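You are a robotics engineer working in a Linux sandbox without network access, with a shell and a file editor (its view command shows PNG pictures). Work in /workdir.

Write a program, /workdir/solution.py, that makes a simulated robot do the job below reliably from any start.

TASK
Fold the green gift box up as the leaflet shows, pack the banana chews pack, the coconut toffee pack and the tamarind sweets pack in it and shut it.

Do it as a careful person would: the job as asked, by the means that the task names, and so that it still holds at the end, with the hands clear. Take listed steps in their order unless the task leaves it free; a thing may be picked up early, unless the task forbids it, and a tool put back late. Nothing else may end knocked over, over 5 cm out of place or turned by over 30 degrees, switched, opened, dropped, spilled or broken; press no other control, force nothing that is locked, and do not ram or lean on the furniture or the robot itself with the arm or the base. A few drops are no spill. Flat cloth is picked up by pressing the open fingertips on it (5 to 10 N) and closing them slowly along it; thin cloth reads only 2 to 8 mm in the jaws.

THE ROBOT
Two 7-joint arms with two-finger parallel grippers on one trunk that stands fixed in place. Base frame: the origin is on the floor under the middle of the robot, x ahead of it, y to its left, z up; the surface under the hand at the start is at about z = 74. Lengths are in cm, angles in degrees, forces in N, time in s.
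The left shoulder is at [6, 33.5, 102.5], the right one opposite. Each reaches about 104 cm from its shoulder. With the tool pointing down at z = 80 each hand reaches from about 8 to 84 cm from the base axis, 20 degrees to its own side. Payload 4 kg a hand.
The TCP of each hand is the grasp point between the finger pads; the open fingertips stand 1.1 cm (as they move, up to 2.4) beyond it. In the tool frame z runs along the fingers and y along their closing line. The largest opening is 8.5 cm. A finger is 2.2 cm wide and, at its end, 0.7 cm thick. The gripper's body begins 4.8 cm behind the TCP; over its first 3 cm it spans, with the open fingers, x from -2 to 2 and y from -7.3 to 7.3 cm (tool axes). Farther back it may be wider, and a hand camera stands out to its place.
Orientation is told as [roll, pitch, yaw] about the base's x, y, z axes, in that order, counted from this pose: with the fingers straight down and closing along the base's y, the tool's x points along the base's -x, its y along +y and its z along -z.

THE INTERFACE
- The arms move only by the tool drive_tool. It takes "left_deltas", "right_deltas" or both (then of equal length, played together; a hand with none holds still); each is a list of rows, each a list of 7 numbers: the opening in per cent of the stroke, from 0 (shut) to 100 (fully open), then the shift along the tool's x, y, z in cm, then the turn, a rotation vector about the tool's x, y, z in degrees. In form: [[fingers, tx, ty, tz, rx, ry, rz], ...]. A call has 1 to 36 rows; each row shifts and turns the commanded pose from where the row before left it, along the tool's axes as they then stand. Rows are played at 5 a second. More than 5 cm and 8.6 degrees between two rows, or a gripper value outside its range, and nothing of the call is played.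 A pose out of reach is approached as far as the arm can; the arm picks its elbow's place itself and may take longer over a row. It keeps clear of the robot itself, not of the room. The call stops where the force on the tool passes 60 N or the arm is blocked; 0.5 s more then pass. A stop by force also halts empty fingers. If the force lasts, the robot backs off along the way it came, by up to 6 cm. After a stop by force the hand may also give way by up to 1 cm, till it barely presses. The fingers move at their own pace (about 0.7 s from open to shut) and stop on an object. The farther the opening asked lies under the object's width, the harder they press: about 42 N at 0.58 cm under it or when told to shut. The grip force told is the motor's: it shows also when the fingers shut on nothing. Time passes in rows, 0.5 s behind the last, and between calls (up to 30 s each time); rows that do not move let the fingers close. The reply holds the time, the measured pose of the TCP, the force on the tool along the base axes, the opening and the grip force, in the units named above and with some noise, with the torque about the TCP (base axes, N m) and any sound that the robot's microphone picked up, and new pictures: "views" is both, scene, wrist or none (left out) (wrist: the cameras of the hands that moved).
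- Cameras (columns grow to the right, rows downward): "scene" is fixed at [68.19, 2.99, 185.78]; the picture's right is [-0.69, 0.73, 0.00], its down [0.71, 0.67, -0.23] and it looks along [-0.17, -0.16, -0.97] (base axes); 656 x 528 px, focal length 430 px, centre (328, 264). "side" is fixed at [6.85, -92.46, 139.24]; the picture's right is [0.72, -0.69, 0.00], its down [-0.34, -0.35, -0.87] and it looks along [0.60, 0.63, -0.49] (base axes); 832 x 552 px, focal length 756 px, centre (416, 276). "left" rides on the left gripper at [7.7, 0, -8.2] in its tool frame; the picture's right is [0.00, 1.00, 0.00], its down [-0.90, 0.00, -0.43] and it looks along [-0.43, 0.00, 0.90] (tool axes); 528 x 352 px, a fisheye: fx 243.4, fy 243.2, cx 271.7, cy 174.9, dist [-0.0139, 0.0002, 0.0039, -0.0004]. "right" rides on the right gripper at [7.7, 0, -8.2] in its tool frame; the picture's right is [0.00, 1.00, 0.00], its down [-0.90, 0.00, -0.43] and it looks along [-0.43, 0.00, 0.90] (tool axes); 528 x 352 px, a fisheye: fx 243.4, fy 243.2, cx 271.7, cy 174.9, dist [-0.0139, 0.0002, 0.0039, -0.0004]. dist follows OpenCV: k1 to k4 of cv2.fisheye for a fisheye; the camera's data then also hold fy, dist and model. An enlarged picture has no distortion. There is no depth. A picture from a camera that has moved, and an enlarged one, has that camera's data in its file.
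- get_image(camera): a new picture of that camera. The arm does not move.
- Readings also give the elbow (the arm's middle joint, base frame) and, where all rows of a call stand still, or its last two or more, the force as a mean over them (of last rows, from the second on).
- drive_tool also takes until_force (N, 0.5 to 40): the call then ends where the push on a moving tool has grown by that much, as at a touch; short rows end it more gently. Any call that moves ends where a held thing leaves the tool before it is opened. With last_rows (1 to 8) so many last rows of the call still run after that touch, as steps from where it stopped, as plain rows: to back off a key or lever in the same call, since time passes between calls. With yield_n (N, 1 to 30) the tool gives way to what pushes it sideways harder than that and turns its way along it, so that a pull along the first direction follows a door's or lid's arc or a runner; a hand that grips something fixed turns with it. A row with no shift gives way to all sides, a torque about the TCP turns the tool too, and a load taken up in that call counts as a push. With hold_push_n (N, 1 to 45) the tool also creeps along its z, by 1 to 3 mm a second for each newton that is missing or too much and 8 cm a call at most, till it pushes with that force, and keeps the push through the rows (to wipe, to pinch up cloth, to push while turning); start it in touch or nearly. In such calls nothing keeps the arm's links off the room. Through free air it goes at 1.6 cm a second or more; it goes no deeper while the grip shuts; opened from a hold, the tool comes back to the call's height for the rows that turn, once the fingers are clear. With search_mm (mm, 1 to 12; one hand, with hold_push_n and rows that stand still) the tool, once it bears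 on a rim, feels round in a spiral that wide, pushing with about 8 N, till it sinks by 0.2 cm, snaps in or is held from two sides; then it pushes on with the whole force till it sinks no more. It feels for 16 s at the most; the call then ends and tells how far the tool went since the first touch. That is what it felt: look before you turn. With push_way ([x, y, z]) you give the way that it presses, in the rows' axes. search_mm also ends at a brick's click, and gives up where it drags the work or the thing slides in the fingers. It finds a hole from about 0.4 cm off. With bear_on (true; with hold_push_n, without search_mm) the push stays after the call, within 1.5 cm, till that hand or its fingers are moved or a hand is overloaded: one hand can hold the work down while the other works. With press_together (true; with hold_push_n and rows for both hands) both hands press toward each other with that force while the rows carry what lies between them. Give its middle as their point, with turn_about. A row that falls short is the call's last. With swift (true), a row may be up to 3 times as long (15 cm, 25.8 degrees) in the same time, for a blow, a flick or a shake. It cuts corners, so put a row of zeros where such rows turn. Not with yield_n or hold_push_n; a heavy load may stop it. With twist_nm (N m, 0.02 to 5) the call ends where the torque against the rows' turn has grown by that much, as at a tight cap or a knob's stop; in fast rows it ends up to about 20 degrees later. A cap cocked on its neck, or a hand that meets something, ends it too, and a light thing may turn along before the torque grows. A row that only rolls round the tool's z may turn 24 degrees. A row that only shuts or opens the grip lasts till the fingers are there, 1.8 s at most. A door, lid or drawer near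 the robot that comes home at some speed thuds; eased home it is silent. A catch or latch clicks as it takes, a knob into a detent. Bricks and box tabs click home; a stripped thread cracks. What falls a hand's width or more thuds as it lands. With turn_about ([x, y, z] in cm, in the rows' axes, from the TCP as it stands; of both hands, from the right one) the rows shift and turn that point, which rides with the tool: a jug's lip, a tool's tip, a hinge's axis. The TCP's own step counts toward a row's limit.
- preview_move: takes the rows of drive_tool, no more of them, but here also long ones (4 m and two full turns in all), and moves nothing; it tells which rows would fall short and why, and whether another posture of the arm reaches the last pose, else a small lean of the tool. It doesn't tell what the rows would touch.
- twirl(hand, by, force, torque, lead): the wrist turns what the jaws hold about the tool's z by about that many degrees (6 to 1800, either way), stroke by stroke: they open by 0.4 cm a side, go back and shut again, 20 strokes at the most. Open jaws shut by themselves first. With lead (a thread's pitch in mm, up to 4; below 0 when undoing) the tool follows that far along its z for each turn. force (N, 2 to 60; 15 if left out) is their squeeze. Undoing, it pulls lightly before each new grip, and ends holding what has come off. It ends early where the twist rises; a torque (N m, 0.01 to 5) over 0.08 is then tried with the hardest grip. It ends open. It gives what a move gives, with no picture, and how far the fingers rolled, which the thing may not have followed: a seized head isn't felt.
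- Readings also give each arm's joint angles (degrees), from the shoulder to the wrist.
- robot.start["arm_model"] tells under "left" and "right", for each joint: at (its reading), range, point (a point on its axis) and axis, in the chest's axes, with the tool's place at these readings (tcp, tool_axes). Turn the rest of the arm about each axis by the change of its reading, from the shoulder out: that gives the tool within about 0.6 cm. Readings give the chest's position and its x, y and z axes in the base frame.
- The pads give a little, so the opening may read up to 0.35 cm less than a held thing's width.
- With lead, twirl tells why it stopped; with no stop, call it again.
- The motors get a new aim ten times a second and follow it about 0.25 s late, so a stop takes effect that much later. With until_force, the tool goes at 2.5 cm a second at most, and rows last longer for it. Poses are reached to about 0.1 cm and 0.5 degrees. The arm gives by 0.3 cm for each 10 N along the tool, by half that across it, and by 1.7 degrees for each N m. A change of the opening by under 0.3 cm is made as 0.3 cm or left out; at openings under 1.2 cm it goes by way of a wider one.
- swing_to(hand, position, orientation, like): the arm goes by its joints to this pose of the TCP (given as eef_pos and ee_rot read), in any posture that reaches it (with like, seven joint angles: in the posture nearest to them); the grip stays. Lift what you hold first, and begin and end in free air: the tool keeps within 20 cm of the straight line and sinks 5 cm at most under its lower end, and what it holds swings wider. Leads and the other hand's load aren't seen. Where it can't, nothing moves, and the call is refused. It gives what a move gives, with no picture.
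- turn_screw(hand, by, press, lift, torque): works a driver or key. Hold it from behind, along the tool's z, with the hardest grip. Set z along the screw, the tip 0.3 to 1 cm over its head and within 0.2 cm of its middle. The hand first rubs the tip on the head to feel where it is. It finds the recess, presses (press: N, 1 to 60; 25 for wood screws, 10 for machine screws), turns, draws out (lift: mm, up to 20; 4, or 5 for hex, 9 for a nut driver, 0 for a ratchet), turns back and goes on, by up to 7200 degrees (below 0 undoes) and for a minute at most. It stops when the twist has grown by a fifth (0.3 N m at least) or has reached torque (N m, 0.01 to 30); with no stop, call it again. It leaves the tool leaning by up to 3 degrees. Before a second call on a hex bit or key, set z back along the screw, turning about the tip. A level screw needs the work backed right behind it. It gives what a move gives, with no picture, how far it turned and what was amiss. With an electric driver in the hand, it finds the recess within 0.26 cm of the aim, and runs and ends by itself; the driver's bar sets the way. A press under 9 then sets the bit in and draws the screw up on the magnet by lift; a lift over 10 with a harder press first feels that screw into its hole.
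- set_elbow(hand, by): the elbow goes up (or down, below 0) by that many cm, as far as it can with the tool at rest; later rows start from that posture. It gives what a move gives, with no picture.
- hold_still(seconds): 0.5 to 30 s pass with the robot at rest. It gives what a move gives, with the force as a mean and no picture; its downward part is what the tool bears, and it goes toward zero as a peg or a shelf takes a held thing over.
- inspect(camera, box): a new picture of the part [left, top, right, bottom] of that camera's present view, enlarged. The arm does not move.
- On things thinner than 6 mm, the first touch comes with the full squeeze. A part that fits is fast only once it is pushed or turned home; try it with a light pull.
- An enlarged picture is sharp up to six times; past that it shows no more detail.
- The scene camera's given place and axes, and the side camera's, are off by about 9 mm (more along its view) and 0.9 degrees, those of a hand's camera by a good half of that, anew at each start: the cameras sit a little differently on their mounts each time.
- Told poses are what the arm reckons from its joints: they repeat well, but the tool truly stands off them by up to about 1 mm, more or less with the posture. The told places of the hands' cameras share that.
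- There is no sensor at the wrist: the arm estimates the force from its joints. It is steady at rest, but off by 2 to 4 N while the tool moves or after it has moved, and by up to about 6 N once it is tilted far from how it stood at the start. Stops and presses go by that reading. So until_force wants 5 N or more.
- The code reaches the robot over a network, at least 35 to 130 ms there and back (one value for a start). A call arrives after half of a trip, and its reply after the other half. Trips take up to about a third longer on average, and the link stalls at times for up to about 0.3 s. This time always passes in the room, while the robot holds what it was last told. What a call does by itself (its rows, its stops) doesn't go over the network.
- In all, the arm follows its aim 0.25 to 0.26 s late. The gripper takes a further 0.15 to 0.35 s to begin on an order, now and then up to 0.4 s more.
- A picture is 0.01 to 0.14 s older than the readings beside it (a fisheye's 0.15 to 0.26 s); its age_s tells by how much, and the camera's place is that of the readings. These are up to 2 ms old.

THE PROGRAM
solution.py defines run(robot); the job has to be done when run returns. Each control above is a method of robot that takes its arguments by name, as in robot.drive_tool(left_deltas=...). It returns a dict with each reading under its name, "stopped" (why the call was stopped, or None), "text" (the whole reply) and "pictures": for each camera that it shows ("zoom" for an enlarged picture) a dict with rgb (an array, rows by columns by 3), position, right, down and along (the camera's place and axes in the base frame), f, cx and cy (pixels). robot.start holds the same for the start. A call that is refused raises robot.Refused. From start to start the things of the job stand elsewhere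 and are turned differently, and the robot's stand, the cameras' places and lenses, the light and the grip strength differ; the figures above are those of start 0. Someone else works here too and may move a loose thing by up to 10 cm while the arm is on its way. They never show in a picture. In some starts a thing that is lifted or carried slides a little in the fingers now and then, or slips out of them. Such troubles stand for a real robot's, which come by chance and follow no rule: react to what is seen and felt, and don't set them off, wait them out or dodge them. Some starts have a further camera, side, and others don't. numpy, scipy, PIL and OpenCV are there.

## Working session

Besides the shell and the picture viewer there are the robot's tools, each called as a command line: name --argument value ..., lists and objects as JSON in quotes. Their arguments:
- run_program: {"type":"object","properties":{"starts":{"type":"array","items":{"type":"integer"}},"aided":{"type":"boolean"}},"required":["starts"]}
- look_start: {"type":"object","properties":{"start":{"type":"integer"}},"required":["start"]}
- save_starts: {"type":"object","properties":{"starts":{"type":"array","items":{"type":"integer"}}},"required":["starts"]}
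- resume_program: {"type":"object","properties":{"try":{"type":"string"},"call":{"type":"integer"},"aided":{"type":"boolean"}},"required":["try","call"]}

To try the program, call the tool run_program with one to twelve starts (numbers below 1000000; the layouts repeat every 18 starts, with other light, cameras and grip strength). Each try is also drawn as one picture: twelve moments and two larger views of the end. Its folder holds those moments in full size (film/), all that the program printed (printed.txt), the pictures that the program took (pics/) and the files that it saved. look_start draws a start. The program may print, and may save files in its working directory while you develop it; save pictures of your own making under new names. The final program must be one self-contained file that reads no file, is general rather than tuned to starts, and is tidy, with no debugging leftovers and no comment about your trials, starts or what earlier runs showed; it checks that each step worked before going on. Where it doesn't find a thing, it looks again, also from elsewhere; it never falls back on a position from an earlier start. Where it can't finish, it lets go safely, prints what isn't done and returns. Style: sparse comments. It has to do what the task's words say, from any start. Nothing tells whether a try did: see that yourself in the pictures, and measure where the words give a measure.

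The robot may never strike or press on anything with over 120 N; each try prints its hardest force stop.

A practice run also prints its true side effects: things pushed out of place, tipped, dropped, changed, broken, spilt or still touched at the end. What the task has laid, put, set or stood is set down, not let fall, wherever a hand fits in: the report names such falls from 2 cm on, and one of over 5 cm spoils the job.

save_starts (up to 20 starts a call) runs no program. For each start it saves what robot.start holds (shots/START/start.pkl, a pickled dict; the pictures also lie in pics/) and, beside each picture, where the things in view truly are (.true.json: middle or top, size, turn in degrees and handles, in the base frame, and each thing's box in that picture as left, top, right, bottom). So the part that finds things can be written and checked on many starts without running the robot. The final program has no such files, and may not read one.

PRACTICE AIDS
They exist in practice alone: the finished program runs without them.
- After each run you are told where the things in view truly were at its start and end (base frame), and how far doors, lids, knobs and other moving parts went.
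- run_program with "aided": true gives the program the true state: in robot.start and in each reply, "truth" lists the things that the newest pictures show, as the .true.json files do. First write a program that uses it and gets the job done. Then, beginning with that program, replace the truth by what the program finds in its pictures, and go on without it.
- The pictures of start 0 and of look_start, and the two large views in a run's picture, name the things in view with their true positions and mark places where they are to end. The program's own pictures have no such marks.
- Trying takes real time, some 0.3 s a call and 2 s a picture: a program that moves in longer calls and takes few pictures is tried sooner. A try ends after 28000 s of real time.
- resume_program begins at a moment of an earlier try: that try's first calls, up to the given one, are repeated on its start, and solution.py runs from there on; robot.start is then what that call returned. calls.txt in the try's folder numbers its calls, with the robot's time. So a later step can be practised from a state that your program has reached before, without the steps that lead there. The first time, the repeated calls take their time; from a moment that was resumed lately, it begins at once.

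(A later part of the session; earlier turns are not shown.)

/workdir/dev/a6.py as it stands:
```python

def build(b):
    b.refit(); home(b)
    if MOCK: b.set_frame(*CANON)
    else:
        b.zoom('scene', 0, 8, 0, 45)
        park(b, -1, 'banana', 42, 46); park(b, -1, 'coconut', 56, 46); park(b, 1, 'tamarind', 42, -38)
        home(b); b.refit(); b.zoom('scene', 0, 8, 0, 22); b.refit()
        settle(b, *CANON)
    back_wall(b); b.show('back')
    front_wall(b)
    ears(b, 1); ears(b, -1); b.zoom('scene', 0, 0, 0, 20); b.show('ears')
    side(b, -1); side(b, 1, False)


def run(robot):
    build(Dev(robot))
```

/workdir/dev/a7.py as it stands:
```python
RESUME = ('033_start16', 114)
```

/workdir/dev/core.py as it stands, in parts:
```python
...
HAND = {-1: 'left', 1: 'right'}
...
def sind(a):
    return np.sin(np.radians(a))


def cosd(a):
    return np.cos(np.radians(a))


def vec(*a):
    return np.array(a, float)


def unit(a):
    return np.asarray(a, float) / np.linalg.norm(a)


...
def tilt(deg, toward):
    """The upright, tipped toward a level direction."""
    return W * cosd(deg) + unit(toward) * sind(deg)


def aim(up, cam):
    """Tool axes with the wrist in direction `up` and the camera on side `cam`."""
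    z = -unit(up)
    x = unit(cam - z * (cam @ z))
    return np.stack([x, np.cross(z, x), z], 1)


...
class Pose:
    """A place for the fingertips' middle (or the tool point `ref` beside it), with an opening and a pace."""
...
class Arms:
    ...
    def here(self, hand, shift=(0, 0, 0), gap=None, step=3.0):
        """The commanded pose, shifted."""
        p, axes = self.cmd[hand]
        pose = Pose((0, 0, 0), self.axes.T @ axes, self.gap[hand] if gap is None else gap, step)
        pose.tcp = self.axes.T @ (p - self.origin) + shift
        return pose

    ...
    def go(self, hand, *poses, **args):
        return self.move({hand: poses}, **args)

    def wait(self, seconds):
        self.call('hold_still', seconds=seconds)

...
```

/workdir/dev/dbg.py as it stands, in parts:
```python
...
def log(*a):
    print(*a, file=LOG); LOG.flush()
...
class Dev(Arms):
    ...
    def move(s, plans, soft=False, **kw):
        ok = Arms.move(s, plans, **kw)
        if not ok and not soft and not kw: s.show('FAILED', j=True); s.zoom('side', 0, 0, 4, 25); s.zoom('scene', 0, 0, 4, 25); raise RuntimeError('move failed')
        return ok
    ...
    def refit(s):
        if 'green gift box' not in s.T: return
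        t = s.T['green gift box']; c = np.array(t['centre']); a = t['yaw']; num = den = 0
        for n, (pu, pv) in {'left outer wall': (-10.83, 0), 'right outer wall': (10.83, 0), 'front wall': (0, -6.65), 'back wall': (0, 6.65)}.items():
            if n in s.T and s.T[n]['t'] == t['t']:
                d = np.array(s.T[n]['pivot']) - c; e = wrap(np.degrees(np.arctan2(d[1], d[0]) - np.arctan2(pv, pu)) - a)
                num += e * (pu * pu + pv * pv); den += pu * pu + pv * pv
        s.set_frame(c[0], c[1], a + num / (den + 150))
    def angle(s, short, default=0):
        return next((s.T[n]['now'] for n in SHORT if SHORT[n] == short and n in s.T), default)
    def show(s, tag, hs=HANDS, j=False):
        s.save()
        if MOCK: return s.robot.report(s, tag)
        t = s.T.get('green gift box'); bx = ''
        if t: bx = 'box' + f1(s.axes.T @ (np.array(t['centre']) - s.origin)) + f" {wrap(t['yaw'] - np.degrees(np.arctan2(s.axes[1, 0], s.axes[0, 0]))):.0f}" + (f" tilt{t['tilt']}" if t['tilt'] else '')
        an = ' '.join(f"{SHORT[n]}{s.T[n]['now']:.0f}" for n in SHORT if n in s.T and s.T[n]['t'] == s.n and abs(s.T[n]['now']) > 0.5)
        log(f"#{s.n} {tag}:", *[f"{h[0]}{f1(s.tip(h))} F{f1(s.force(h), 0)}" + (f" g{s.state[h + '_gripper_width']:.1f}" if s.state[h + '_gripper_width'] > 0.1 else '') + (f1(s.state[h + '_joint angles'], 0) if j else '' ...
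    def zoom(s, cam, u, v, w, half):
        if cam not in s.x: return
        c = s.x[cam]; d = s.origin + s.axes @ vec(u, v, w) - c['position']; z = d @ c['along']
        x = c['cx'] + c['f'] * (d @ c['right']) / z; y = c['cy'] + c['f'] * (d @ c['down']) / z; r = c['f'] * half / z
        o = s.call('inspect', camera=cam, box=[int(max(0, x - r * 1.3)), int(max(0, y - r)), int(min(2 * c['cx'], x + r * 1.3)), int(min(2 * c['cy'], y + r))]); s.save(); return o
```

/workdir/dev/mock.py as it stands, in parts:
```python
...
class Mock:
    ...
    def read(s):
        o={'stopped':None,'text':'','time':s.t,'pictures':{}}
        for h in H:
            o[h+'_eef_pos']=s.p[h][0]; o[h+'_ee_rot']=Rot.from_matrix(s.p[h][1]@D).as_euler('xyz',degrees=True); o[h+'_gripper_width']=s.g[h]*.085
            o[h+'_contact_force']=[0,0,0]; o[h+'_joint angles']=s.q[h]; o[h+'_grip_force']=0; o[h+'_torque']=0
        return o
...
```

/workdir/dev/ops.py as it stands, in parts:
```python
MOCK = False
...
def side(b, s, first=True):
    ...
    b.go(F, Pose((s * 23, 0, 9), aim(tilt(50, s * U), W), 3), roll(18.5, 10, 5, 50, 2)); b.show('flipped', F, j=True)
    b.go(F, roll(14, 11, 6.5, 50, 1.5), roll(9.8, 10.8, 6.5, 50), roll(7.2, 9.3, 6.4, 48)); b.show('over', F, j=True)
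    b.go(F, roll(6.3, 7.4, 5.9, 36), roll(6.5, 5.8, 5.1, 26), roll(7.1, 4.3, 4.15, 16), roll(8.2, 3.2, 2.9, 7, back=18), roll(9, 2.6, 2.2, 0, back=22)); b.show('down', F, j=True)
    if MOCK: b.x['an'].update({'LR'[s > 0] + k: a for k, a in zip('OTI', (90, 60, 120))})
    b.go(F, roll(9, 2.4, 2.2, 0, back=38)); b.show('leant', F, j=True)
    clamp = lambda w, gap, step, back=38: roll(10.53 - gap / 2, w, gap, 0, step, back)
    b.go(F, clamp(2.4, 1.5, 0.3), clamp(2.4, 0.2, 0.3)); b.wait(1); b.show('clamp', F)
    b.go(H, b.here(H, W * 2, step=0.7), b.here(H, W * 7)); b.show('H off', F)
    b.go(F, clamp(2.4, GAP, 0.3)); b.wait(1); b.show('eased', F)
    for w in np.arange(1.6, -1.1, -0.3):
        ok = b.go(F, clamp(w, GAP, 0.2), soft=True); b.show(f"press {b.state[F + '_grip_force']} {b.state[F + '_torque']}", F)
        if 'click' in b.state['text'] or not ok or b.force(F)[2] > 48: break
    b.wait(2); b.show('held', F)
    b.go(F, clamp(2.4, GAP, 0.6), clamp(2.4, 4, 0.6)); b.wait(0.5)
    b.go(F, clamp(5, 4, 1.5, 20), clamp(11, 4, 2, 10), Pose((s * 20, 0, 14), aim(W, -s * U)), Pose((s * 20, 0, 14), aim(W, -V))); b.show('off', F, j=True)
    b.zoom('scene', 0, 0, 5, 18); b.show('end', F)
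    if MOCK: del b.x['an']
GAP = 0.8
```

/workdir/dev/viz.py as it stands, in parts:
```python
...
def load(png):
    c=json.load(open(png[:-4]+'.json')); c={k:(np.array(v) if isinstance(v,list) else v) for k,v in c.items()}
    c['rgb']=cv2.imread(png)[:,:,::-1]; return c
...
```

resume_program --try "runs/033_start16" --call 114 --aided true

```text
start 16: the program ran to its end; ended at 475 s after 62 calls; force stops 0; side effects: none; picture: runs/037_start16/film.png
truly, at the start (base frame, cm): green gift box middle [52.9, -4.0, 74.1], turned -69.0 degrees; banana chews pack middle [44.2, 39.0, 75.1], turned -81.0 degrees; green gift box inside top [53.2, -3.9, 74.3], turned -69.0 degrees; coconut toffee pack middle [56.3, 27.6, 75.1], turned 3.0 degrees; tamarind sweets pack middle [40.9, -32.8, 75.1], turned -10.0 degrees; green gift box left inner wall middle [45.3, 15.8, 74.1], turned to 0.0 degrees (shut 90.0, open 0.0); green gift box left wall top middle [46.6, 12.5, 74.1], turned to 0.0 degrees (shut 90.0, open 0.0); green gift box front wall middle [43.6, -7.5, 74.1], turned to 0.0 degrees (shut 90.0, open 0.0); green gift box right front ear middle [48.6, -20.1, 74.1], turned to -0.0 degrees (shut 90.0, open 0.0); green gift box left outer wall middle [47.8, 9.2, 74.1], turned to 0.0 degrees (shut 90.0, open 0.0); green gift box left front ear middle [38.9, 5.1, 74.1], turned to -0.0 degrees (shut 90.0, open 0.0); green gift box right outer wall middle [57.9, -17.2, 74.1], turned to 0.0 degrees (shut 90.0, open 0.0); green gift box left back ear middle [57.2, 12.1, 74.1], turned to 0.0 degrees (shut 90.0, open 0.0); green gift box right wall top middle [59.2, -20.5, 74.1], turned to 0.0 degrees (shut 90.0, open 0.0); green gift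 box right inner wall middle [60.4, -23.8, 74.1], turned to 0.0 degrees (shut 90.0, open 0.0); green gift box back wall middle [62.1, -0.5, 74.1], turned to -0.0 degrees (shut 90.0, open 0.0)
truly, at the end (base frame, cm): green gift box middle [50.2, 4.8, 74.1], turned -92.0 degrees; banana chews pack middle [42.1, 46.1, 75.1], turned 180.0 degrees; green gift box inside top [50.6, 4.8, 74.3], turned -92.0 degrees; coconut toffee pack middle [56.1, 46.1, 75.1], turned 0.0 degrees; tamarind sweets pack middle [42.0, -38.1, 75.1], turned 0.0 degrees; green gift box left inner wall middle [50.5, 16.7, 80.8], turned to 75.8 degrees (shut 90.0, open 0.0); green gift box left lid wing middle [59.7, 16.6, 86.8], turned to 1.6 degrees (shut 90.0, open 0.0); green gift box left wall top middle [50.6, 19.8, 79.5], turned to 37.1 degrees (shut 90.0, open 0.0); green gift box left front ear middle [46.8, 15.5, 77.4], turned to 88.0 degrees (shut 90.0, open 0.0); green gift box left back ear middle [54.2, 15.2, 77.3], turned to 88.3 degrees (shut 90.0, open 0.0); green gift box left outer wall middle [50.6, 17.7, 76.7], turned to 50.4 degrees (shut 90.0, open 0.0); green gift box right lid wing middle [59.0, -7.6, 86.8], turned to 0.1 degrees (shut 90.0, open 0.0); green gift box right wall top middle [49.9, -5.7, 80.7], turned to 79.2 degrees (shut 90.0, open 0.0); green gift box lid middle [59.4, 4.5, 86.7], turned to -20.5 degrees (shut 90.0, open 0.0); green gift box right outer wall middle [49.8, -6.1, 77.4], turned to 89.7 degrees (shut 90.0, open 0.0); green gift box right inner wall middle [49.9, -5.4, 77.6], turned to 100.0 degrees (shut 90.0, open 0.0)
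truly, parts that move: green gift box left inner wall turns from 90 (shut) to 0 (open) degrees: 0 at the start, 0 to 138.1 on the way, 75.8 at the end; green gift box left wall top turns from 90 (shut) to 0 (open) degrees: 0 at the start, 0 to 70.3 on the way, 37.1 at the end; green gift box front wall turns from 90 (shut) to 0 (open) degrees: 0 at the start, 0 to 89.2 on the way, 88.1 at the end; green gift box right front ear turns from 90 (shut) to 0 (open) degrees: -0 at the start, -0 to 90.1 on the way, 89.6 at the end; green gift box left outer wall turns from 90 (shut) to 0 (open) degrees: 0 at the start, 0 to 90.6 on the way, 50.4 at the end; green gift box left front ear turns from 90 (shut) to 0 (open) degrees: -0 at the start, -0 to 100.8 on the way, 88 at the end; green gift box right outer wall turns from 90 (shut) to 0 (open) degrees: 0 at the start, 0 to 90.5 on the way, 89.7 at the end; green gift box left back ear turns from 90 (shut) to 0 (open) degrees: 0 at the start, 0 to 100.6 on the way, 88.3 at the end
```

```bash
cd /workdir; dev/lg | cut -c1-220
```

```text
resumed 114 None 338.9
#114 drawn: r[10.4 0.2 5.9] F[0 2 4] g4.4 box[-0.1 0.0 0.1] 0 BW92 LFE88 LO48 LT1 LI30 LW4 RFE87 RBE89
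#115 flipped: l[-20.2 3.2 8.3] F[2 -1 -1] g5.1[-55 59 -49 111 -23 29 36] box[0.0 0.0 0.1] -0 BW92 LBE88 LO48 LT1 LI30 LW4 RFE87 RBE89
#116 over: l[-9.5 3.1 7.2] F[1 -1 0] g6.5[-42 61 -54 117 -28 10 33] box[0.0 0.0 0.1] -0 LFE90 LBE90 LO90 LT8 LI51 LW3 RFE87 RBE89
#117 down: l[-9.7 3.2 3.5] F[4 -1 4] g2.4[43 37 22 119 -24 7 -4] box[0.0 0.1 0.1] -0 LFE90 LBE90 LO90 LT17 LI138 LW2 RFE87 RBE89
#118 leant: l[-9.8 3.2 3.6] F[3 1 5] g2.4[50 41 20 132 -24 -26 -14] box[0.0 0.1 0.1] -0 LFE90 LBE90 LO90 LT20 LI137 LW2 RFE86 RBE88
#120 clamp: l[-10.6 3.2 3.3] F[0 1 1] g0.9 box[-0.1 0.1 0.1] -0 LFE90 LBE90 LO90 LT55 LI124 LW2 RFE86 RBE88
#121 H off: l[-10.5 3.0 3.3] F[1 0 2] g0.9 box[0.0 0.1 0.1] -0 FW89 BW91 LFE90 LBE90 LO90 LT58 LI122 LW2 RFE86 RBE87
#123 eased: l[-10.5 3.0 3.1] F[2 -1 -0] g0.9 box[0.1 0.1 0.2] 1 FW89 BW91 LFE90 LBE90 LO90 LT58 LI122 LW2 RFE86 RBE87
#124 press 23.3 [0.26, -0.32, -0.15]: l[-10.5 3.0 3.1] F[-0 -6 16] g0.9 box[0.1 0.1 0.1] 1 FW89 BW91 LFE90 LBE90 LO90 LT59 LI121 LW2 RFE86 RBE87
#125 press 23.1 [0.27, -0.4, -0.17]: l[-10.5 3.1 3.1] F[-1 -7 19] g0.9 box[0.1 0.1 0.1] 1 FW89 BW91 LFE90 LBE90 LO90 LT60 LI120 LW2 RFE86 RBE87
#126 press 23.3 [0.33, -0.47, -0.11]: l[-10.5 3.1 3.0] F[-2 -9 25] g0.9 box[0.1 0.1 0.1] 1 FW89 BW91 LFE90 LBE90 LO90 LT60 LI120 LW2 RFE86 RBE87
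#127 press 23.8 [0.38, -0.67, 0.12]: l[-10.5 3.2 2.8] F[-1 -7 24] g0.9 box[0.1 0.2 0.1] 1 FW89 BW91 LFE90 LBE90 LO90 LT60 LI119 LW2 RFE86 RBE87
#128 press 23.9 [0.49, -0.49, 0.16]: l[-10.5 3.2 2.5] F[-1 -5 24] g0.9 box[0.1 0.2 0.1] 1 FW89 BW91 LFE90 LBE90 LO90 LT61 LI119 LW2 RFE86 RBE87
#129 press 23.8 [0.4, -0.35, 0.09]: l[-10.5 3.3 2.2] F[-1 -5 27] g0.9 box[0.1 0.2 0.1] 1 FW89 BW91 LFE90 LBE90 LO90 LT61 LI119 LW2 RFE86 RBE87
#130 press 23.5 [0.45, -0.18, 0.07]: l[-10.5 3.3 2.2] F[-2 -7 33] g0.9 box[0.1 0.2 0.1] 1 FW89 BW91 LFE90 LBE90 LO90 LT61 LI118 LW2 RFE86 RBE87
#131 press 23.7 [0.48, -0.17, 0.1]: l[-10.5 3.3 2.2] F[-2 -7 37] g0.9 box[0.1 0.2 0.2] 1 FW89 BW91 LFE90 LBE90 LO90 LT63 LI117 LW2 RFE86 RBE87
#132 press 24.3 [0.5, -0.4, 0.29]: l[-10.5 3.3 2.1] F[-2 -8 41] g0.9 box[0.1 0.2 0.2] -0 FW89 BW91 LFE90 LBE90 LO90 LT68 LI112 LW2 RFE86 RBE87
#133 press 24.0 [0.52, 0.06, 0.17]: l[-10.5 3.3 2.0] F[-4 -9 48] g0.9 box[0.1 0.2 0.2] -0 FW89 BW91 LFE90 LBE90 LO90 LT69 LI111 LW2 RFE86 RBE87
#134 held: l[-10.4 3.3 2.0] F[-4 -9 48] g1.0 box[0.1 0.2 0.2] -0 FW89 BW91 LFE90 LBE90 LO90 LT70 LI110 LW2 RFE86 RBE87
#137 off: l[-19.9 -0.0 14.0] F[1 -3 -0][-4 28 -21 99 13 54 158] box[0.4 0.4 0.1] -1 LID-20 LFE88 LO52 LT39 LI76 LW2 RFE86 RBE87 RT1
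#138 end: l[-19.9 -0.0 14.0] F[1 -3 -0] box[0.4 0.4 0.1] -1 LID-20 LFE88 LO52 LT39 LI76 LW2 RFE86 RBE87 RT1
#141 hold: l[-3.5 0.4 0.6] F[-1 -8 29] g2.1 box[0.0 0.0 0.1] 0 FW89 BW89 LID-20 LFE88 LBE88 LO52 LT39 LI76 LW2 RBE87 RI1
#142 in e=-0.10: r[24.8 -0.1 -0.1] F[12 -0 1] box[0.0 0.0 0.1] 0 FW89 BW89 LID-20 LFE88 LBE88 LO52 LT39 LI76 RT1 RI1
#143    72: r[20.6 -0.0 5.7] F[4 1 6] box[-0.0 0.1 0.1] 0 FW89 BW89 LFE88 LBE88 LO52 LT39 LI76 RBE87 RT14 RI58
#145    off: r[23.4 -0.0 9.5] F[-1 0 -1] box[-0.0 0.1 0.1] 0 FW89 BW89 LID-20 LFE88 LBE88 LO52 LT39 LI76 RT2 RI28
#146 raised: r[11.4 -0.0 8.3] F[1 1 -3] g8.5 box[-0.0 0.1 0.1] -1 FW88 BW89 LFE88 LBE88 LO52 LI76 RFE87 RBE87 RO56 RT3 RI28
#148 again: r[20.9 -0.0 3.4] F[-2 1 -2] box[-0.0 0.1 0.1] -1 FW88 BW89 LFE88 LBE88 LO52 LT39 LI76 RBE87 RO26 RT3 RI28
#149 up: r[11.3 -0.0 7.5] F[0 2 -1] box[-0.0 0.1 0.1] -1 FW88 BW89 LFE88 LBE88 LO52 LI76 RFE90 RBE90 RO90 RT4 RI28
#151 behind: r[20.1 0.1 8.2] F[-3 0 -3] g5.0 box[-0.0 0.1 0.1] -1 FW88 BW89 LFE88 LBE88 LO52 LT39 LI76 RBE88 RO47 RT4 RI28
   #152>> stopped in row 5 (left hand): the held thing left the tool; the commanded pose is now the measured one
#155 drawn: l[-10.5 0.0 6.8] F[-1 -5 18] g4.5 box[-0.0 0.1 0.1] -1 LFE90 LBE90 LO52 LT38 LI82 LW2 RFE88 RBE88 RO47 RT4 RI28
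#156 flipped: r[20.4 3.1 8.3] F[-2 2 -2] g5.0[-46 60 -54 118 -35 12 40] box[0.0 0.0 0.1] -0 LFE98 LBE98 LO53 LT37 LI82 LW2 RBE88 RO47 RT4 RI28
#157 over: r[9.7 3.2 7.2] F[-1 2 0] g6.6[-30 64 -58 118 -39 -5 35] box[0.0 0.0 0.1] -0 LFE100 LBE100 LO53 LT37 LI82 RFE90 RBE90 RO90 RT11 RI46
#158 down: r[9.9 3.3 3.7] F[-3 0 7] g2.2[62 44 34 108 -29 18 -15] box[0.0 0.0 0.1] -0 LFE101 LBE100 LO53 LT37 LI83 RFE90 RBE90 RO90 RT17 RI138
#159 leant: r[9.9 3.2 3.8] F[-3 3 6] g2.3[72 47 36 120 -33 -8 -19] box[0.0 0.0 0.1] -0 LFE101 LBE100 LO53 LT37 LI83 LW2 RFE90 RBE90 RO90 RT19 RI137
#161 clamp: r[10.6 3.2 3.5] F[-3 1 4] g0.9 box[0.0 0.0 0.1] -0 LFE101 LBE101 LO53 LT37 LI83 LW2 RFE90 RBE90 RO90 RT57 RI122
   #162>> stopped in row 4 (left hand): the held thing left the tool; the commanded pose is now the measured one
#163 H off: r[10.6 3.2 3.5] F[-1 -2 11] g0.9 box[0.0 0.0 0.2] -0 BW89 LFE88 LT37 LI76 LW2 RFE90 RBE90 RO90 RT59 RI121
#165 eased: r[10.5 3.0 3.0] F[-1 0 2] g1.0 box[0.0 0.0 0.1] -0 BW89 LFE88 LT37 LI76 LW2 RFE90 RBE90 RO90 RT58 RI121
#166 press 4.5 [-0.26, 0.34, -0.24]: r[10.5 3.1 2.5] F[0 0 7] g1.0 box[0.0 0.0 0.1] -0 BW89 LFE88 LT37 LI76 LW2 RFE90 RBE90 RO90 RT59 RI120
#167 press 4.0 [-0.14, 0.1, 0.03]: r[10.5 3.2 2.2] F[1 -1 7] g0.9 box[0.0 0.0 0.1] -0 BW89 LFE88 LT37 LI76 LW2 RFE90 RBE90 RO90 RT60 RI120
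#168 press 4.2 [-0.25, 0.31, 0.06]: r[10.5 3.2 2.0] F[1 -0 9] g0.9 box[-0.0 0.1 0.1] -0 BW89 LFE88 LT37 LI76 LW2 RFE90 RBE90 RO90 RT60 RI119
#169 press 3.4 [-0.27, 0.46, 0.03]: r[10.5 3.2 2.0] F[1 -1 14] g0.9 box[-0.0 0.1 0.1] -0 BW89 LFE88 LT37 LI76 LW2 RFE90 RBE90 RO90 RT61 RI119
#170 press 4.6 [-0.24, 0.6, -0.02]: r[10.5 3.2 1.8] F[2 -3 18] g1.0 box[-0.0 0.1 0.1] -0 BW89 LFE88 LT37 LI76 LW2 RFE90 RBE90 RO90 RT68 RI112
   #171>> heard: click, click
#171 press 4.4 [-0.28, 0.9, -0.16]: r[10.5 3.1 1.7] F[2 -2 22] g1.0 box[-0.0 0.1 0.2] -0 BW89 LFE88 LT37 LI76 LW2 RFE90 RBE90 RO90 RT80 RI100
#172 held: r[10.5 3.1 1.7] F[2 -2 21] g1.0 box[0.0 0.0 0.2] -0 BW89 LFE88 LT37 LI76 LW2 RFE90 RBE90 RO90 RT80 RI100
#175 off: r[20.0 0.1 13.9] F[1 -1 -1][14 30 -12 94 7 56 150] box[-0.1 0.2 0.1] -0 LID-20 LFE88 LBE88 LO50 LT37 LI76 LW2 RO90 RT79 RI100
#176 end: r[20.0 0.1 13.9] F[1 -1 -1] box[-0.1 0.2 0.1] -0 LID-20 LFE88 LBE88 LO50 LT37 LI76 LW2 RO90 RT79 RI100
```

```bash
cd /workdir; cat > tmp/t.py <<'E'
import pickle,sys,numpy as np
for run,side,lo,hi in (('035','left',126,132),('035','right',165,172),('036','left',118,135),('037','left',120,134),('037','right',161,172),('032','left',0,999)):
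    st=pickle.load(open(f'runs/{run}_start16/states.pkl','rb')); print(run,side)
    for k in sorted(st):
        if not lo<=k<=hi: continue
        T=st[k]['T']; o=st[k]['o']
        try: a=[T[f'{side} {n}']['now'] for n in('outer wall','wall top','inner wall','front ear','back ear')]
        except KeyError: continue
        if a[1]<61: continue
        u=10.83-6.51*np.cos(np.radians(a[0]))*-1+0.66*np.cos(np.radians(a[0]+a[1]))+6.6*np.cos(np.radians(sum(a[:3])))
        print(' ',k,a,f'sum {a[1]+a[2]:.1f} u {u:.3f}',o[side+'_gripper_width'],o[side+'_grip_force'],o[side+'_contact_force'][2],T['green gift box']['tilt'],'click' in o['text'])
E
python3 tmp/t.py
```

```text
035 left
  128 [90.3, 62.2, 117.5, 89.9, 89.9] sum 179.7 u 10.210 1.08 5.2 23.7 0 False
  129 [90.2, 65.3, 114.5, 89.8, 89.8] sum 179.8 u 10.207 1.12 6.0 29.8 0 False
  130 [90.2, 66.5, 113.4, 89.8, 89.8] sum 179.9 u 10.213 1.12 6.2 39.7 0 False
  131 [90.1, 67.6, 112.3, 89.7, 89.7] sum 179.9 u 10.208 1.12 6.3 46.2 0 False
  132 [90.0, 69.2, 110.8, 89.6, 89.6] sum 180.0 u 10.213 1.12 5.6 45.8 0 False
035 right
  169 [90.4, 61.0, 118.7, 90.0, 90.0] sum 179.7 u 10.217 0.97 22.1 35.1 0 False
  170 [90.2, 65.0, 114.8, 89.8, 89.8] sum 179.8 u 10.208 0.97 22.2 40.3 0 False
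  171 [89.7, 81.0, 99.4, 89.6, 89.6] sum 180.4 u 10.224 0.99 22.9 47.5 0 True
  172 [89.7, 83.6, 96.7, 89.6, 89.6] sum 180.3 u 10.209 0.99 23.1 46.3 0 False
036 left
  127 [90.2, 62.6, 115.4, 89.8, 89.7] sum 178.0 u 10.013 1.08 2.8 15.3 0 False
  128 [89.9, 69.1, 109.1, 89.6, 89.6] sum 178.2 u 10.006 1.08 3.7 21.1 0 False
  129 [89.9, 69.5, 108.7, 89.6, 89.6] sum 178.2 u 10.005 1.08 3.5 26.8 0 False
  130 [89.9, 69.6, 108.6, 89.6, 89.6] sum 178.2 u 10.004 1.08 3.7 33.2 0 False
  131 [90.1, 65.8, 113.0, 89.7, 89.7] sum 178.8 u 10.089 1.03 1.6 2.5 0 False
  132 [90.0, 69.8, 108.9, 89.6, 89.6] sum 178.7 u 10.061 1.08 2.9 44.6 0 False
  133 [90.0, 69.9, 108.7, 89.6, 89.6] sum 178.6 u 10.049 1.08 3.5 48.9 0 False
  134 [89.9, 70.0, 108.5, 89.6, 89.6] sum 178.5 u 10.037 1.08 3.4 48.2 0 False
037 left
  130 [90.4, 61.2, 118.5, 89.9, 89.9] sum 179.7 u 10.216 0.92 23.5 32.6 0 False
  131 [90.3, 62.7, 117.1, 89.9, 89.8] sum 179.8 u 10.219 0.92 23.7 37.0 0 False
  132 [90.1, 68.0, 112.0, 89.7, 89.7] sum 180.0 u 10.218 0.92 24.3 41.4 0 False
  133 [90.0, 69.1, 110.9, 89.6, 89.6] sum 180.0 u 10.213 0.92 24.0 48.4 0 False
  134 [89.9, 70.3, 109.8, 89.6, 89.6] sum 180.1 u 10.220 0.97 24.0 47.8 0 False
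037 right
  170 [90.1, 67.9, 112.1, 89.7, 89.7] sum 180.0 u 10.218 0.97 4.6 18.1 0 False
  171 [89.7, 80.3, 100.0, 89.6, 89.6] sum 180.3 u 10.214 0.97 4.4 21.6 0 True
  172 [89.7, 80.4, 99.9, 89.6, 89.6] sum 180.3 u 10.214 0.97 4.2 21.3 0 False
032 left
  142 [90.4, 64.6, 106.6, 92.0, 90.6] sum 171.2 u 9.222 0.0 30.9 14.3 0 False
  143 [90.4, 65.4, 113.7, 89.9, 90.0] sum 179.1 u 10.125 0.0 32.0 14.2 0 False
  144 [90.3, 65.8, 114.1, 89.9, 89.9] sum 179.9 u 10.216 0.0 29.3 14.0 0 False
  145 [90.3, 66.3, 113.6, 89.8, 89.8] sum 179.9 u 10.213 0.0 29.9 15.1 0 False
  146 [90.2, 67.3, 112.6, 89.8, 89.8] sum 179.9 u 10.209 0.0 30.1 21.0 0 False
  147 [90.1, 68.7, 111.3, 89.7, 89.7] sum 180.0 u 10.215 0.0 29.7 28.2 0 False
  148 [90.0, 70.1, 109.9, 89.6, 89.6] sum 180.0 u 10.209 0.0 29.8 36.3 0 False
  149 [90.4, 83.5, 96.9, 90.0, 90.0] sum 180.4 u 10.220 0.0 29.8 40.7 0 True
  150 [90.4, 90.7, 89.7, 90.0, 90.1] sum 180.4 u 10.217 0.0 29.6 39.6 0 False
  151 [90.4, 93.9, 86.4, 90.1, 90.1] sum 180.3 u 10.207 0.0 30.4 39.0 0 False
  152 [89.6, 92.9, 86.5, 89.6, 89.6] sum 179.4 u 10.101 0.0 30.9 -1.0 0 False
  153 [89.6, 92.9, 86.5, 89.6, 89.6] sum 179.4 u 10.101 0.0 31.0 -0.7 0 False
  154 [89.6, 92.9, 86.5, 89.6, 89.6] sum 179.4 u 10.101 0.0 31.0 -0.7 0 False
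  155 [89.6, 92.9, 86.5, 89.6, 89.6] sum 179.4 u 10.101 0.0 31.0 -0.7 0 False
```

```bash
cd /workdir; python3 - <<'E'
s=open('dev/ops.py').read()
i=s.index("    b.go(F, clamp(2.4, GAP, 0.3))"); j=s.index("    b.go(F, clamp(5, 4, 1.5, 20)")
s=s[:i]+'''    tell = lambda t: b.show(f"{t} {b.state[F + '_grip_force']} {b.angle('LR'[s > 0] + 'T')} {b.angle('LR'[s > 0] + 'I')}", F)
    b.go(F, clamp(2.4, 1.2, 0.3)); tell('eased')
    for low in (-0.5, -0.9, -0.9):
        b.go(F, clamp(1.1, 1.2, 0.3)); tell('touch')
        b.go(F, clamp(1.1, 0.6, 0.3)); tell('squeezed')
        b.go(F, clamp(low, 0.6, 0.25), soft=True); tell('pressed'); heard = 'click' in b.state['text']
        b.go(F, clamp(low, 1.3, 0.25), soft=True); tell('relaxed'); heard |= 'click' in b.state['text']
        b.wait(1); tell('held'); heard |= 'click' in b.state['text']
        if heard: break
    b.go(F, clamp(2.4, 1.3, 0.6), clamp(2.4, 4, 0.6)); b.wait(0.5)
'''+s[j:]
s=s.replace('GAP = 0.8\n','')
open('dev/ops.py','w').write(s)
E
echo "RESUME = ('037_start16', 121)" > dev/a7.py; dev/mk ops.py a6.py a7.py; python3 dev/mock.py 2>&1 | tail -2
```

```text
 383s off:
 383s end:
```

resume_program --try "runs/037_start16" --call 121 --aided true

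```text
start 16: the program ran to its end; ended at 476 s after 50 calls; force stops 0; side effects: none; picture: runs/038_start16/film.png
truly, at the start (base frame, cm): green gift box middle [52.9, -4.0, 74.1], turned -69.0 degrees; banana chews pack middle [44.2, 39.0, 75.1], turned -81.0 degrees; green gift box inside top [53.2, -3.9, 74.3], turned -69.0 degrees; coconut toffee pack middle [56.3, 27.6, 75.1], turned 3.0 degrees; tamarind sweets pack middle [40.9, -32.8, 75.1], turned -10.0 degrees; green gift box left inner wall middle [45.3, 15.8, 74.1], turned to 0.0 degrees (shut 90.0, open 0.0); green gift box left wall top middle [46.6, 12.5, 74.1], turned to 0.0 degrees (shut 90.0, open 0.0); green gift box front wall middle [43.6, -7.5, 74.1], turned to 0.0 degrees (shut 90.0, open 0.0); green gift box right front ear middle [48.6, -20.1, 74.1], turned to -0.0 degrees (shut 90.0, open 0.0); green gift box left outer wall middle [47.8, 9.2, 74.1], turned to 0.0 degrees (shut 90.0, open 0.0); green gift box left front ear middle [38.9, 5.1, 74.1], turned to -0.0 degrees (shut 90.0, open 0.0); green gift box right outer wall middle [57.9, -17.2, 74.1], turned to 0.0 degrees (shut 90.0, open 0.0); green gift box left back ear middle [57.2, 12.1, 74.1], turned to 0.0 degrees (shut 90.0, open 0.0); green gift box right wall top middle [59.2, -20.5, 74.1], turned to 0.0 degrees (shut 90.0, open 0.0); green gift box right inner wall middle [60.4, -23.8, 74.1], turned to 0.0 degrees (shut 90.0, open 0.0); green gift box back wall middle [62.1, -0.5, 74.1], turned to -0.0 degrees (shut 90.0, open 0.0)
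truly, at the end (base frame, cm): green gift box middle [49.2, 5.0, 74.1], turned -90.0 degrees; banana chews pack middle [42.1, 46.1, 75.1], turned 180.0 degrees; green gift box inside top [49.6, 5.0, 74.3], turned -90.0 degrees; coconut toffee pack middle [56.1, 46.1, 75.1], turned 0.0 degrees; tamarind sweets pack middle [42.0, -38.1, 75.1], turned 0.0 degrees; green gift box left wall top middle [49.2, 15.5, 80.6], turned to 92.8 degrees (shut 90.0, open 0.0); green gift box left lid wing middle [57.9, 17.2, 86.9], turned to 1.6 degrees (shut 90.0, open 0.0); green gift box left outer wall middle [49.2, 15.9, 77.4], turned to 89.6 degrees (shut 90.0, open 0.0); green gift box left inner wall middle [49.2, 15.2, 77.4], turned to 86.6 degrees (shut 90.0, open 0.0); green gift box right lid wing middle [58.0, -7.1, 86.9], turned to 0.1 degrees (shut 90.0, open 0.0); green gift box left front ear middle [45.5, 15.5, 77.3], turned to 89.6 degrees (shut 90.0, open 0.0); green gift box right wall top middle [49.2, -5.5, 80.7], turned to 86.6 degrees (shut 90.0, open 0.0); green gift box lid middle [57.9, 5.0, 86.8], turned to -20.3 degrees (shut 90.0, open 0.0); green gift box right outer wall middle [49.2, -5.8, 77.4], turned to 89.6 degrees (shut 90.0, open 0.0); green gift box right inner wall middle [49.2, -5.1, 77.5], turned to 92.8 degrees (shut 90.0, open 0.0); green gift box right front ear middle [45.6, -5.5, 77.3], turned to 89.6 degrees (shut 90.0, open 0.0)
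truly, parts that move: green gift box left inner wall turns from 90 (shut) to 0 (open) degrees: 0 at the start, 0 to 138.1 on the way, 86.6 at the end; green gift box left wall top turns from 90 (shut) to 0 (open) degrees: 0 at the start, 0 to 94.1 on the way, 92.8 at the end; green gift box front wall turns from 90 (shut) to 0 (open) degrees: 0 at the start, 0 to 89.2 on the way, 89.2 at the end; green gift box right front ear turns from 90 (shut) to 0 (open) degrees: -0 at the start, -0 to 90.1 on the way, 89.6 at the end; green gift box left outer wall turns from 90 (shut) to 0 (open) degrees: 0 at the start, 0 to 90.6 on the way, 89.6 at the end; green gift box left front ear turns from 90 (shut) to 0 (open) degrees: -0 at the start, -0 to 90.2 on the way, 89.6 at the end; green gift box right outer wall turns from 90 (shut) to 0 (open) degrees: 0 at the start, -0.1 to 90.5 on the way, 89.6 at the end; green gift box left back ear turns from 90 (shut) to 0 (open) degrees: 0 at the start, 0 to 90.3 on the way, 89.6 at the end
```

```bash
cd /workdir; dev/lg | cut -c1-200
```

```text
resumed 121 356.2 356.2
#121 H off: l[-10.5 3.0 3.3] F[1 0 2] g0.9 box[0.0 0.1 0.1] -0 FW89 BW91 LFE90 LBE90 LO90 LT58 LI122 LW2 RFE86 RBE87
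#122 eased 1.6 52.4 122.3: l[-10.4 3.0 3.1] F[1 -1 -1] g1.2 box[-0.1 0.0 0.1] -0 FW89 BW91 LFE90 LBE90 LO90 LT52 LI122 LW2 RFE86 RBE87
#123 touch 3.4 52.4 122.7: l[-10.5 3.0 2.2] F[-1 -1 6] g1.3 box[-0.2 0.0 0.1] -0 FW89 BW91 LFE90 LBE90 LO90 LT52 LI123 LW2 RFE86 RBE87
#124 squeezed 14.2 56.8 122.3: l[-10.5 3.0 2.1] F[-2 -2 6] g1.0 box[-0.1 -0.2 0.2] -1 FW89 BW91 LFE90 LBE90 LO90 LT57 LI122 LW2 RFE86 RBE87
#125 pressed 14.5 67.6 112.3: l[-10.6 3.0 1.9] F[-4 -9 37] g1.0 box[-0.1 -0.2 0.2] -1 FW89 BW91 LFE90 LBE90 LO90 LT68 LI112 LW2 RFE86 RBE87
#126 relaxed 0.0 69.4 109.2: l[-10.4 2.9 1.8] F[-4 -7 35] g1.3 box[-0.1 -0.1 0.1] -1 FW89 BW91 LFE90 LBE90 LO90 LT69 LI109 LW2 RFE86 RBE87
#127 held 0.1 69.7 108.9: l[-10.4 3.0 1.8] F[-4 -7 34] g1.3 box[-0.0 -0.1 0.1] -1 FW89 BW91 LFE90 LBE90 LO90 LT70 LI109 LW2 RFE86 RBE87
#128 touch 0.1 68.8 108.6: l[-10.5 3.0 2.0] F[-0 0 4] g1.3 box[-0.0 -0.1 0.1] -1 FW89 BW91 LFE90 LBE90 LO90 LT69 LI109 LW2 RFE86 RBE87
#129 squeezed 11.1 68.8 111.2: l[-10.5 3.0 2.0] F[0 -1 4] g1.0 box[-0.0 -0.2 0.1] -1 FW89 BW91 LFE90 LBE90 LO90 LT69 LI111 LW2 RFE86 RBE87
#130 pressed 12.6 69.9 110.1: l[-10.5 3.0 1.9] F[-4 -10 47] g1.0 box[-0.0 -0.2 0.2] -1 FW89 BW91 LFE90 LBE90 LO90 LT70 LI110 LW2 RFE86 RBE87
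   #131>> heard: click, click
#131 relaxed 0.1 94.1 86.3: l[-10.4 2.9 1.6] F[-2 -8 39] g1.3 box[-0.1 -0.2 0.1] -0 FW89 BW91 LFE90 LBE90 LO90 LT94 LI86 LW2 RFE86 RBE87
#132 held 1.0 94.1 86.3: l[-10.3 2.9 1.6] F[-2 -8 39] g1.3 box[-0.0 -0.2 0.1] -1 FW89 BW91 LFE90 LBE90 LO90 LT94 LI86 LW2 RFE86 RBE87
#135 off: l[-19.9 -0.1 14.1] F[1 -1 -1][-4 28 -21 100 12 54 158] box[-0.1 -0.2 0.1] -0 LID-20 LFE90 LO90 LT93 LI86 LW2 RFE86 RBE87
#136 end: l[-19.9 -0.1 14.1] F[1 -1 -1] box[-0.1 -0.2 0.1] -0 LID-20 LFE90 LO90 LT93 LI86 LW2 RFE86 RBE87
#139 hold: l[-3.6 0.4 0.6] F[-2 -6 29] g2.0 box[0.1 0.0 0.1] 0 FW89 BW91 LID-20 LFE90 LBE90 LO90 LT93 LI86 LW2 RBE87
#140 in e=-0.11: r[24.8 -0.1 -0.0] F[13 1 2] box[0.1 0.1 0.1] -1 FW89 BW91 LID-20 LFE90 LBE90 LO90 LT93 LI86
#141    72: r[20.6 -0.0 5.9] F[6 -1 10] box[0.1 0.1 0.1] -1 FW89 BW91 LFE90 LBE90 LO90 LT93 LI86 RBE87 RT7 RI64
#143    off: r[23.5 -0.0 9.4] F[-1 0 -1] box[0.1 0.1 0.1] -1 FW89 BW91 LID-20 LFE90 LBE90 LO90 LT93 LI86 RI32
#144 raised: r[11.4 -0.1 8.3] F[1 2 -4] g8.5 box[0.1 0.1 0.1] -1 BW91 LFE90 LBE90 LO90 LT93 LI86 RFE87 RBE88 RO57 RT1 RI31
#146 again: r[20.9 -0.0 3.4] F[-2 1 -2] box[0.1 0.1 0.1] -1 FW89 BW91 LFE90 LBE90 LO90 LT93 LI86 RBE88 RO26 RT1 RI31
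#147 up: r[11.2 -0.0 7.5] F[1 1 -1] box[0.1 0.1 0.1] -1 BW91 LFE90 LBE90 LO90 LT93 LI86 RFE90 RBE90 RO90 RT1 RI31
#149 behind: r[20.1 0.0 8.2] F[-2 1 -3] g5.0 box[0.1 0.1 0.1] -1 FW89 BW91 LFE90 LBE90 LO90 LT93 LI86 RFE88 RO48 RT1 RI31
   #150>> stopped in row 5 (left hand): the held thing left the tool; the commanded pose is now the measured one
#153 drawn: l[-10.5 0.1 6.7] F[-2 -4 16] g4.5 box[0.1 0.1 0.1] -1 LFE90 LBE90 LO90 LT93 LI86 LW2 RFE88 RBE88 RO48 RT1 RI31
#154 flipped: r[20.4 3.2 8.4] F[-1 2 -2] g5.0[-45 60 -53 117 -35 13 40] box[0.0 0.0 0.1] -0 LFE90 LBE90 LO90 LT93 LI86 LW2 RBE88 RO48 RT1 RI31
#155 over: r[9.6 3.2 7.2] F[-1 3 1] g6.6[-30 64 -59 118 -39 -5 35] box[0.0 0.0 0.1] -0 LFE90 LBE90 LO90 LT93 LI86 RFE90 RBE90 RO90 RT7 RI51
#156 down: r[9.8 3.3 3.5] F[-3 0 4] g2.3[62 43 34 108 -29 18 -14] box[0.0 0.0 0.1] -0 LFE90 LBE90 LO90 LT93 LI86 RFE90 RBE90 RO90 RT16 RI138
#157 leant: r[9.9 3.3 3.7] F[-3 3 7] g2.3[72 47 35 121 -34 -9 -18] box[-0.0 0.1 0.1] -0 LFE90 LBE90 LO90 LT93 LI86 LW2 RFE90 RBE90 RO90 RT19 RI137
#159 clamp: r[10.6 3.2 3.4] F[-1 3 4] g0.9 box[-0.0 0.1 0.1] -0 LFE90 LBE90 LO90 LT93 LI86 LW2 RFE90 RBE90 RO90 RT58 RI122
   #160>> stopped in row 4 (left hand): the held thing left the tool; the commanded pose is now the measured one
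#161 H off: r[10.5 3.2 3.4] F[1 -2 8] g0.9 box[0.0 0.0 0.2] -0 BW91 LO90 LT93 LI86 LW2 RFE90 RBE90 RO90 RT58 RI121
#162 eased 1.4 53.3 121.5: r[10.5 3.1 3.1] F[-2 1 2] g1.2 box[0.1 0.0 0.1] -0 BW91 LO90 LT93 LI86 LW2 RFE90 RBE90 RO90 RT53 RI122
#163 touch 2.7 52.7 122.5: r[10.6 3.1 2.0] F[-0 0 8] g1.3 box[0.2 0.0 0.1] -0 BW91 LO90 LT93 LI86 LW2 RFE90 RBE90 RO90 RT53 RI122
#164 squeezed 14.3 56.9 122.3: r[10.7 3.1 2.0] F[0 0 7] g1.0 box[0.1 -0.1 0.3] 1 tilt1 BW91 LO90 LT93 LI86 LW2 RFE90 RBE90 RO90 RT57 RI122
#165 pressed 15.3 73.1 107.1: r[10.7 3.1 1.8] F[4 -6 34] g1.0 box[0.1 -0.1 0.3] 1 tilt1 BW91 LO90 LT93 LI86 LW2 RFE90 RBE90 RO90 RT73 RI107
   #166>> heard: click, click
#166 relaxed 1.0 87.7 92.7: r[10.4 3.1 1.6] F[3 -5 30] g1.3 box[0.1 -0.2 0.1] 1 BW91 LO90 LT93 LI87 LW2 RFE90 RBE90 RO90 RT88 RI93
#167 held 0.5 87.7 92.7: r[10.4 3.1 1.6] F[3 -4 30] g1.3 box[0.1 -0.2 0.1] 1 BW91 LO90 LT93 LI87 LW2 RFE90 RBE90 RO90 RT88 RI93
#170 off: r[20.0 0.0 14.0] F[-1 0 0][15 30 -11 94 7 56 151] box[0.1 -0.2 0.1] 1 LID-20 LFE90 LBE90 LO90 LT93 LI87 LW2 RO90 RT87 RI93
#171 end: r[20.0 0.0 14.0] F[-1 0 0] box[0.1 -0.2 0.1] 1 LID-20 LFE90 LBE90 LO90 LT93 LI87 LW2 RO90 RT87 RI93
```

```bash
cd /workdir; cat > dev/lid.py <<'E'


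HINGE = vec(0, 6.65, 6.65)


def lid_axes(rise):
    """along the lid from its hinge, and its inward normal"""
    return -V * cosd(rise) + W * sind(rise), -V * sind(rise) - W * cosd(rise)


def straddle(first, second, cam, step=1.2):
    """jaws whose fingertips' inner edges stand at the two points"""
    across = unit(second - first)
    up = np.cross(across, cam)
    return Pose((first + second) / 2, aim(up * np.sign(up @ (W + (first + second) / 2 * U / 5)), cam), np.linalg.norm(second - first), step)


def setan(b, **k):
    if MOCK: b.x['an'] = {**dict(FW=90, BW=90, LID=-20, LFE=90, RFE=90, LBE=90, RBE=90, LO=90, LT=90, LI=90, RO=90, RT=90, RI=90), **b.x.get('an', {}), **k}


def crease_wings(b, rise=110):
    r, n = lid_axes(rise)

    def pose(s, fold, gap, lift=0, step=1.5):
        out = s * U * cosd(fold) + n * sind(fold)
        return Pose(HINGE + s * 9.7 * U + r * (8.3 + lift) + out * 3.3, aim(r + out * 0.17, -out), gap, step)
    both = lambda f: b.move({h: f(s) for s, h in HAND.items()})
    setan(b)
    both(lambda s: [Pose((s * 17, 5, 23), aim(W, -s * U), 6), pose(s, 0, 6, 6, 3), pose(s, 0, 6)]); b.show('at wings', j=True)
    both(lambda s: [pose(s, 0, 0)] * 4); b.show('gripped')
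    both(lambda s: [pose(s, a, 0) for a in range(8, 121, 8)]); setan(b, LW=120, RW=120); b.show('folded', j=True)
    b.wait(3)
    both(lambda s: [pose(s, a, 0) for a in range(112, 63, -8)]); setan(b, LW=64, RW=64); b.show('eased')
    both(lambda s: [pose(s, 64, 3)] * 4 + [pose(s, 64, 3, 6)]); b.show('off')
    both(lambda s: [Pose((s * 20, 3, 23), aim(W, -s * U), 3)])


def crease_tuck(b, s=1, rise=110):
    F, H = HAND[s], HAND[-s]
    r, n = lid_axes(rise)
    R = aim(tilt(15, -V), -V)
    b.go(H, Pose((-s * 14, -4, 16), R, 4), Pose((-s * 10.5, -3, 9), R, 4), Pose((-s * 10.5, -3, 4), R, 4, 1.5), *[Pose((-s * 10.5, -3, 4), R, 0)] * 3); b.show('holds', H)

    def pose(fold, gap, lift=0, step=1.5):
        out = r * cosd(fold) + n * sind(fold)
        up = out * cosd(35) + s * U * sind(35)
        return Pose(HINGE + r * 12.95 + out * 2.2 + s * U * 4 + up * lift, aim(up, -s * U), gap, step)
    b.go(F, pose(0, 7, 8, 3), pose(0, 7), *[pose(0, 0)] * 4); b.show('tuck', F, j=True)
    b.go(F, *[pose(a, 0) for a in range(8, 121, 8)]); setan(b, TK=120); b.show('folded', F, j=True)
    b.wait(3)
    b.go(F, *[pose(a, 0) for a in range(112, 63, -8)]); setan(b, TK=64); b.show('eased', F)
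    b.go(F, *[pose(64, 3)] * 4, pose(64, 3, 8, 2)); b.show('off', F)
    b.go(H, *[b.here(H, gap=4)] * 3, b.here(H, W * 6, 4), Pose((-s * 20, -4, 16), R, 4))


def wings_in(b, start=108):
    def pose(s, rise, out=0.0, depth=3.4, step=1.2):
        r, n = lid_axes(rise)
        crease = HINGE + s * (9.7 + out) * U + r * 9
        lean = np.interp(rise, (25, 50, 110), (3.5, 0, 0))
        return straddle(crease - s * U * 1.8 - n * 0.15, crease + n * (depth - lean) + s * U * (lean * 0.8 - 0.3), r, step)
    both = lambda f: b.move({h: f(s) for s, h in HAND.items()})
    both(lambda s: [Pose((s * 22, 3, 18), aim(tilt(45, s * U), -s * U), 4), pose(s, start + 4, 8, step=3), pose(s, start + 4, 4)]); b.show('beside', j=True)
    both(lambda s: [pose(s, start + 4, 0, step=0.6)]); setan(b, LW=97, RW=97); b.show('wings in')
    for lo, hi in ((80, start), (65, 75), (50, 60), (25, 45)):
        both(lambda s: [pose(s, a) for a in range(hi, lo - 1, -5)]); setan(b, LID=90 - lo); b.show(f'lid {lo}', j=lo < 30)
    b.zoom('scene', 0, 0, 5, 18); b.show('seen')
    b.wait(5)
    both(lambda s: [pose(s, a) for a in range(30, 66, 5)] + [b.here(HAND[s], vec(s * 9, 4, 10))]); b.zoom('scene', 0, 0, 5, 18); b.show('free')


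def tuck_in(b, s=1):
    F, H = HAND[s], HAND[-s]
    R = aim(tilt(20, V), V)
    setan(b, LID=35, LW=90, RW=90, TK=64)
    b.go(H, Pose((-s * 18, 8, 18), aim(W, s * U), 8), Pose((-s * 10, 13, 14), R, 8), Pose((0, 10, 9), R, 8), Pose((0, 8.3, 3.5), R, 8), Pose((0, 7.9, 3.5), R, 8, 0.5)); b.show('backstop', H, j=True)

    def pose(rise, fold, back=5.0, down=3.0, clear=0.0, step=1.0):
        r, n = lid_axes(rise)
        crease, along = HINGE + r * 12.95, r * cosd(fold) + n * sind(fold)
        outer = r * sind(fold) - n * cosd(fold)
        return straddle(crease - r * back - n * (0.15 + clear), crease + along * down + outer * (0.15 + clear), -s * U, step)
    b.go(F, Pose((s * 10, -3, 24), aim(W, -s * U), 7), pose(58, 60, 3.5, 3, 1, 2)); b.show('over', F, j=True)
    for rise, fold, back in ((45, 70, 4), (35, 95, 4.5), (32, 114, 5), (25, 114, 5), (17, 112, 5)):
        b.go(F, pose(rise, fold, back)); setan(b, LID=90 - rise, TK=fold); b.show(f'{rise} {fold}')
    P = lambda w: straddle(vec(0, -2.5, w), vec(0, -8.5, w), -s * U, 0.4)
    b.go(F, P(9.0), P(8)); setan(b, LID=83, TK=95); b.show('low', F)
    b.go(F, P(7)); b.show('low', F)
    b.go(F, P(6.2)); b.show('shut', F)
    b.wait(5); b.show('held', F)
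    b.move({F: [b.here(F, W * 3, step=0.5), b.here(F, vec(s * 18, 0, 10))], H: [b.here(H, V * 3), b.here(H, vec(-s * 18, 3, 10))]})
    b.zoom('scene', 0, 0, 5, 15); b.show('free'); b.wait(20); b.zoom('side', 0, 0, 5, 12); b.show('later')
E
cat > dev/a8.py <<'E'

def run(robot):
    b = Dev(robot); build(b)
    b.refit(); log('LID'); crease_wings(b); crease_tuck(b); b.zoom('scene', 0, 5, 8, 18); b.show('creased'); b.refit()
    wings_in(b); b.refit(); tuck_in(b)
RESUME = ('038_start16', 171)
E
dev/mk ops.py a6.py lid.py a8.py; python3 dev/mock.py 2>&1 | grep -v ': *$' | sed -n '/at wings/,$p' | cut -c1-230
```

```text
 387s at wings: left j6=107 | l TK~cam:0.4 right j6=111 | r TK~cam:0.4
 389s gripped: | l TK~cam:1.0 LW~follower:0.5 | r TK~cam:0.9 RW~follower:0.5
 392s folded: hands 0.5 cyl/cyl | l LID~follower:0.8 TK~link:-0.1 LW~follower:0.5 | r LID~follower:0.8 TK~link:-0.1 RW~follower:0.5
 397s eased: hands 2.9 cyl/cyl | l TK~cam:0.8 LW~follower:0.5 | r TK~cam:0.8 RW~follower:0.5
 406s holds: | l FW~link:0.8 LFE~follower:0.5 LO~follower:0.1 LT~follower:0.2 LI~follower:0.1
 410s tuck: | l FW~link:0.8 LFE~follower:0.5 LO~follower:0.1 LT~follower:0.2 LI~follower:0.1 | r TK~link:0.0
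 413s folded: | l FW~link:0.8 LFE~follower:0.5 LO~follower:0.1 LT~follower:0.2 LI~follower:0.1 right IK 10.9 right j5=-175 | r TK~link:0.0 RW~palm:0.3
 418s eased: | l FW~link:0.8 LFE~follower:0.5 LO~follower:0.1 LT~follower:0.2 LI~follower:0.1 right IK 7.4 right j6=117 | r TK~link:0.0
 420s off: | l FW~link:0.8 LFE~follower:0.5 LO~follower:0.1 LT~follower:0.2 LI~follower:0.1 right j6=114
 428s beside: left j6=110 right j6=108
 430s wings in: left j6=107
 433s lid 65: right j7=158
 434s lid 50: left j7=159 right j7=160
 437s lid 25: left j7=158 right j7=160
 454s backstop: left j6=105 | l BW~follower:0.8
 458s over: hands 0.1 cyl/link | l BW~follower:0.8 right j6=115
 459s 45 70: hands 0.2 block/follower | l BW~follower:0.8 right j6=106
 460s 35 95: hands 2.3 block/link | l BW~follower:0.8
 461s 32 114: | l BW~follower:0.8
 462s 25 114: | l BW~follower:0.8
 463s 17 112: | l BW~follower:0.8
 465s low: | l BW~follower:0.8
 466s low: | l BW~follower:0.8 | r LID~follower:0.4
 467s shut: | l BW~follower:0.8 | r LID~follower:-0.0
 472s held: | l BW~follower:0.8 | r LID~follower:-0.0
```

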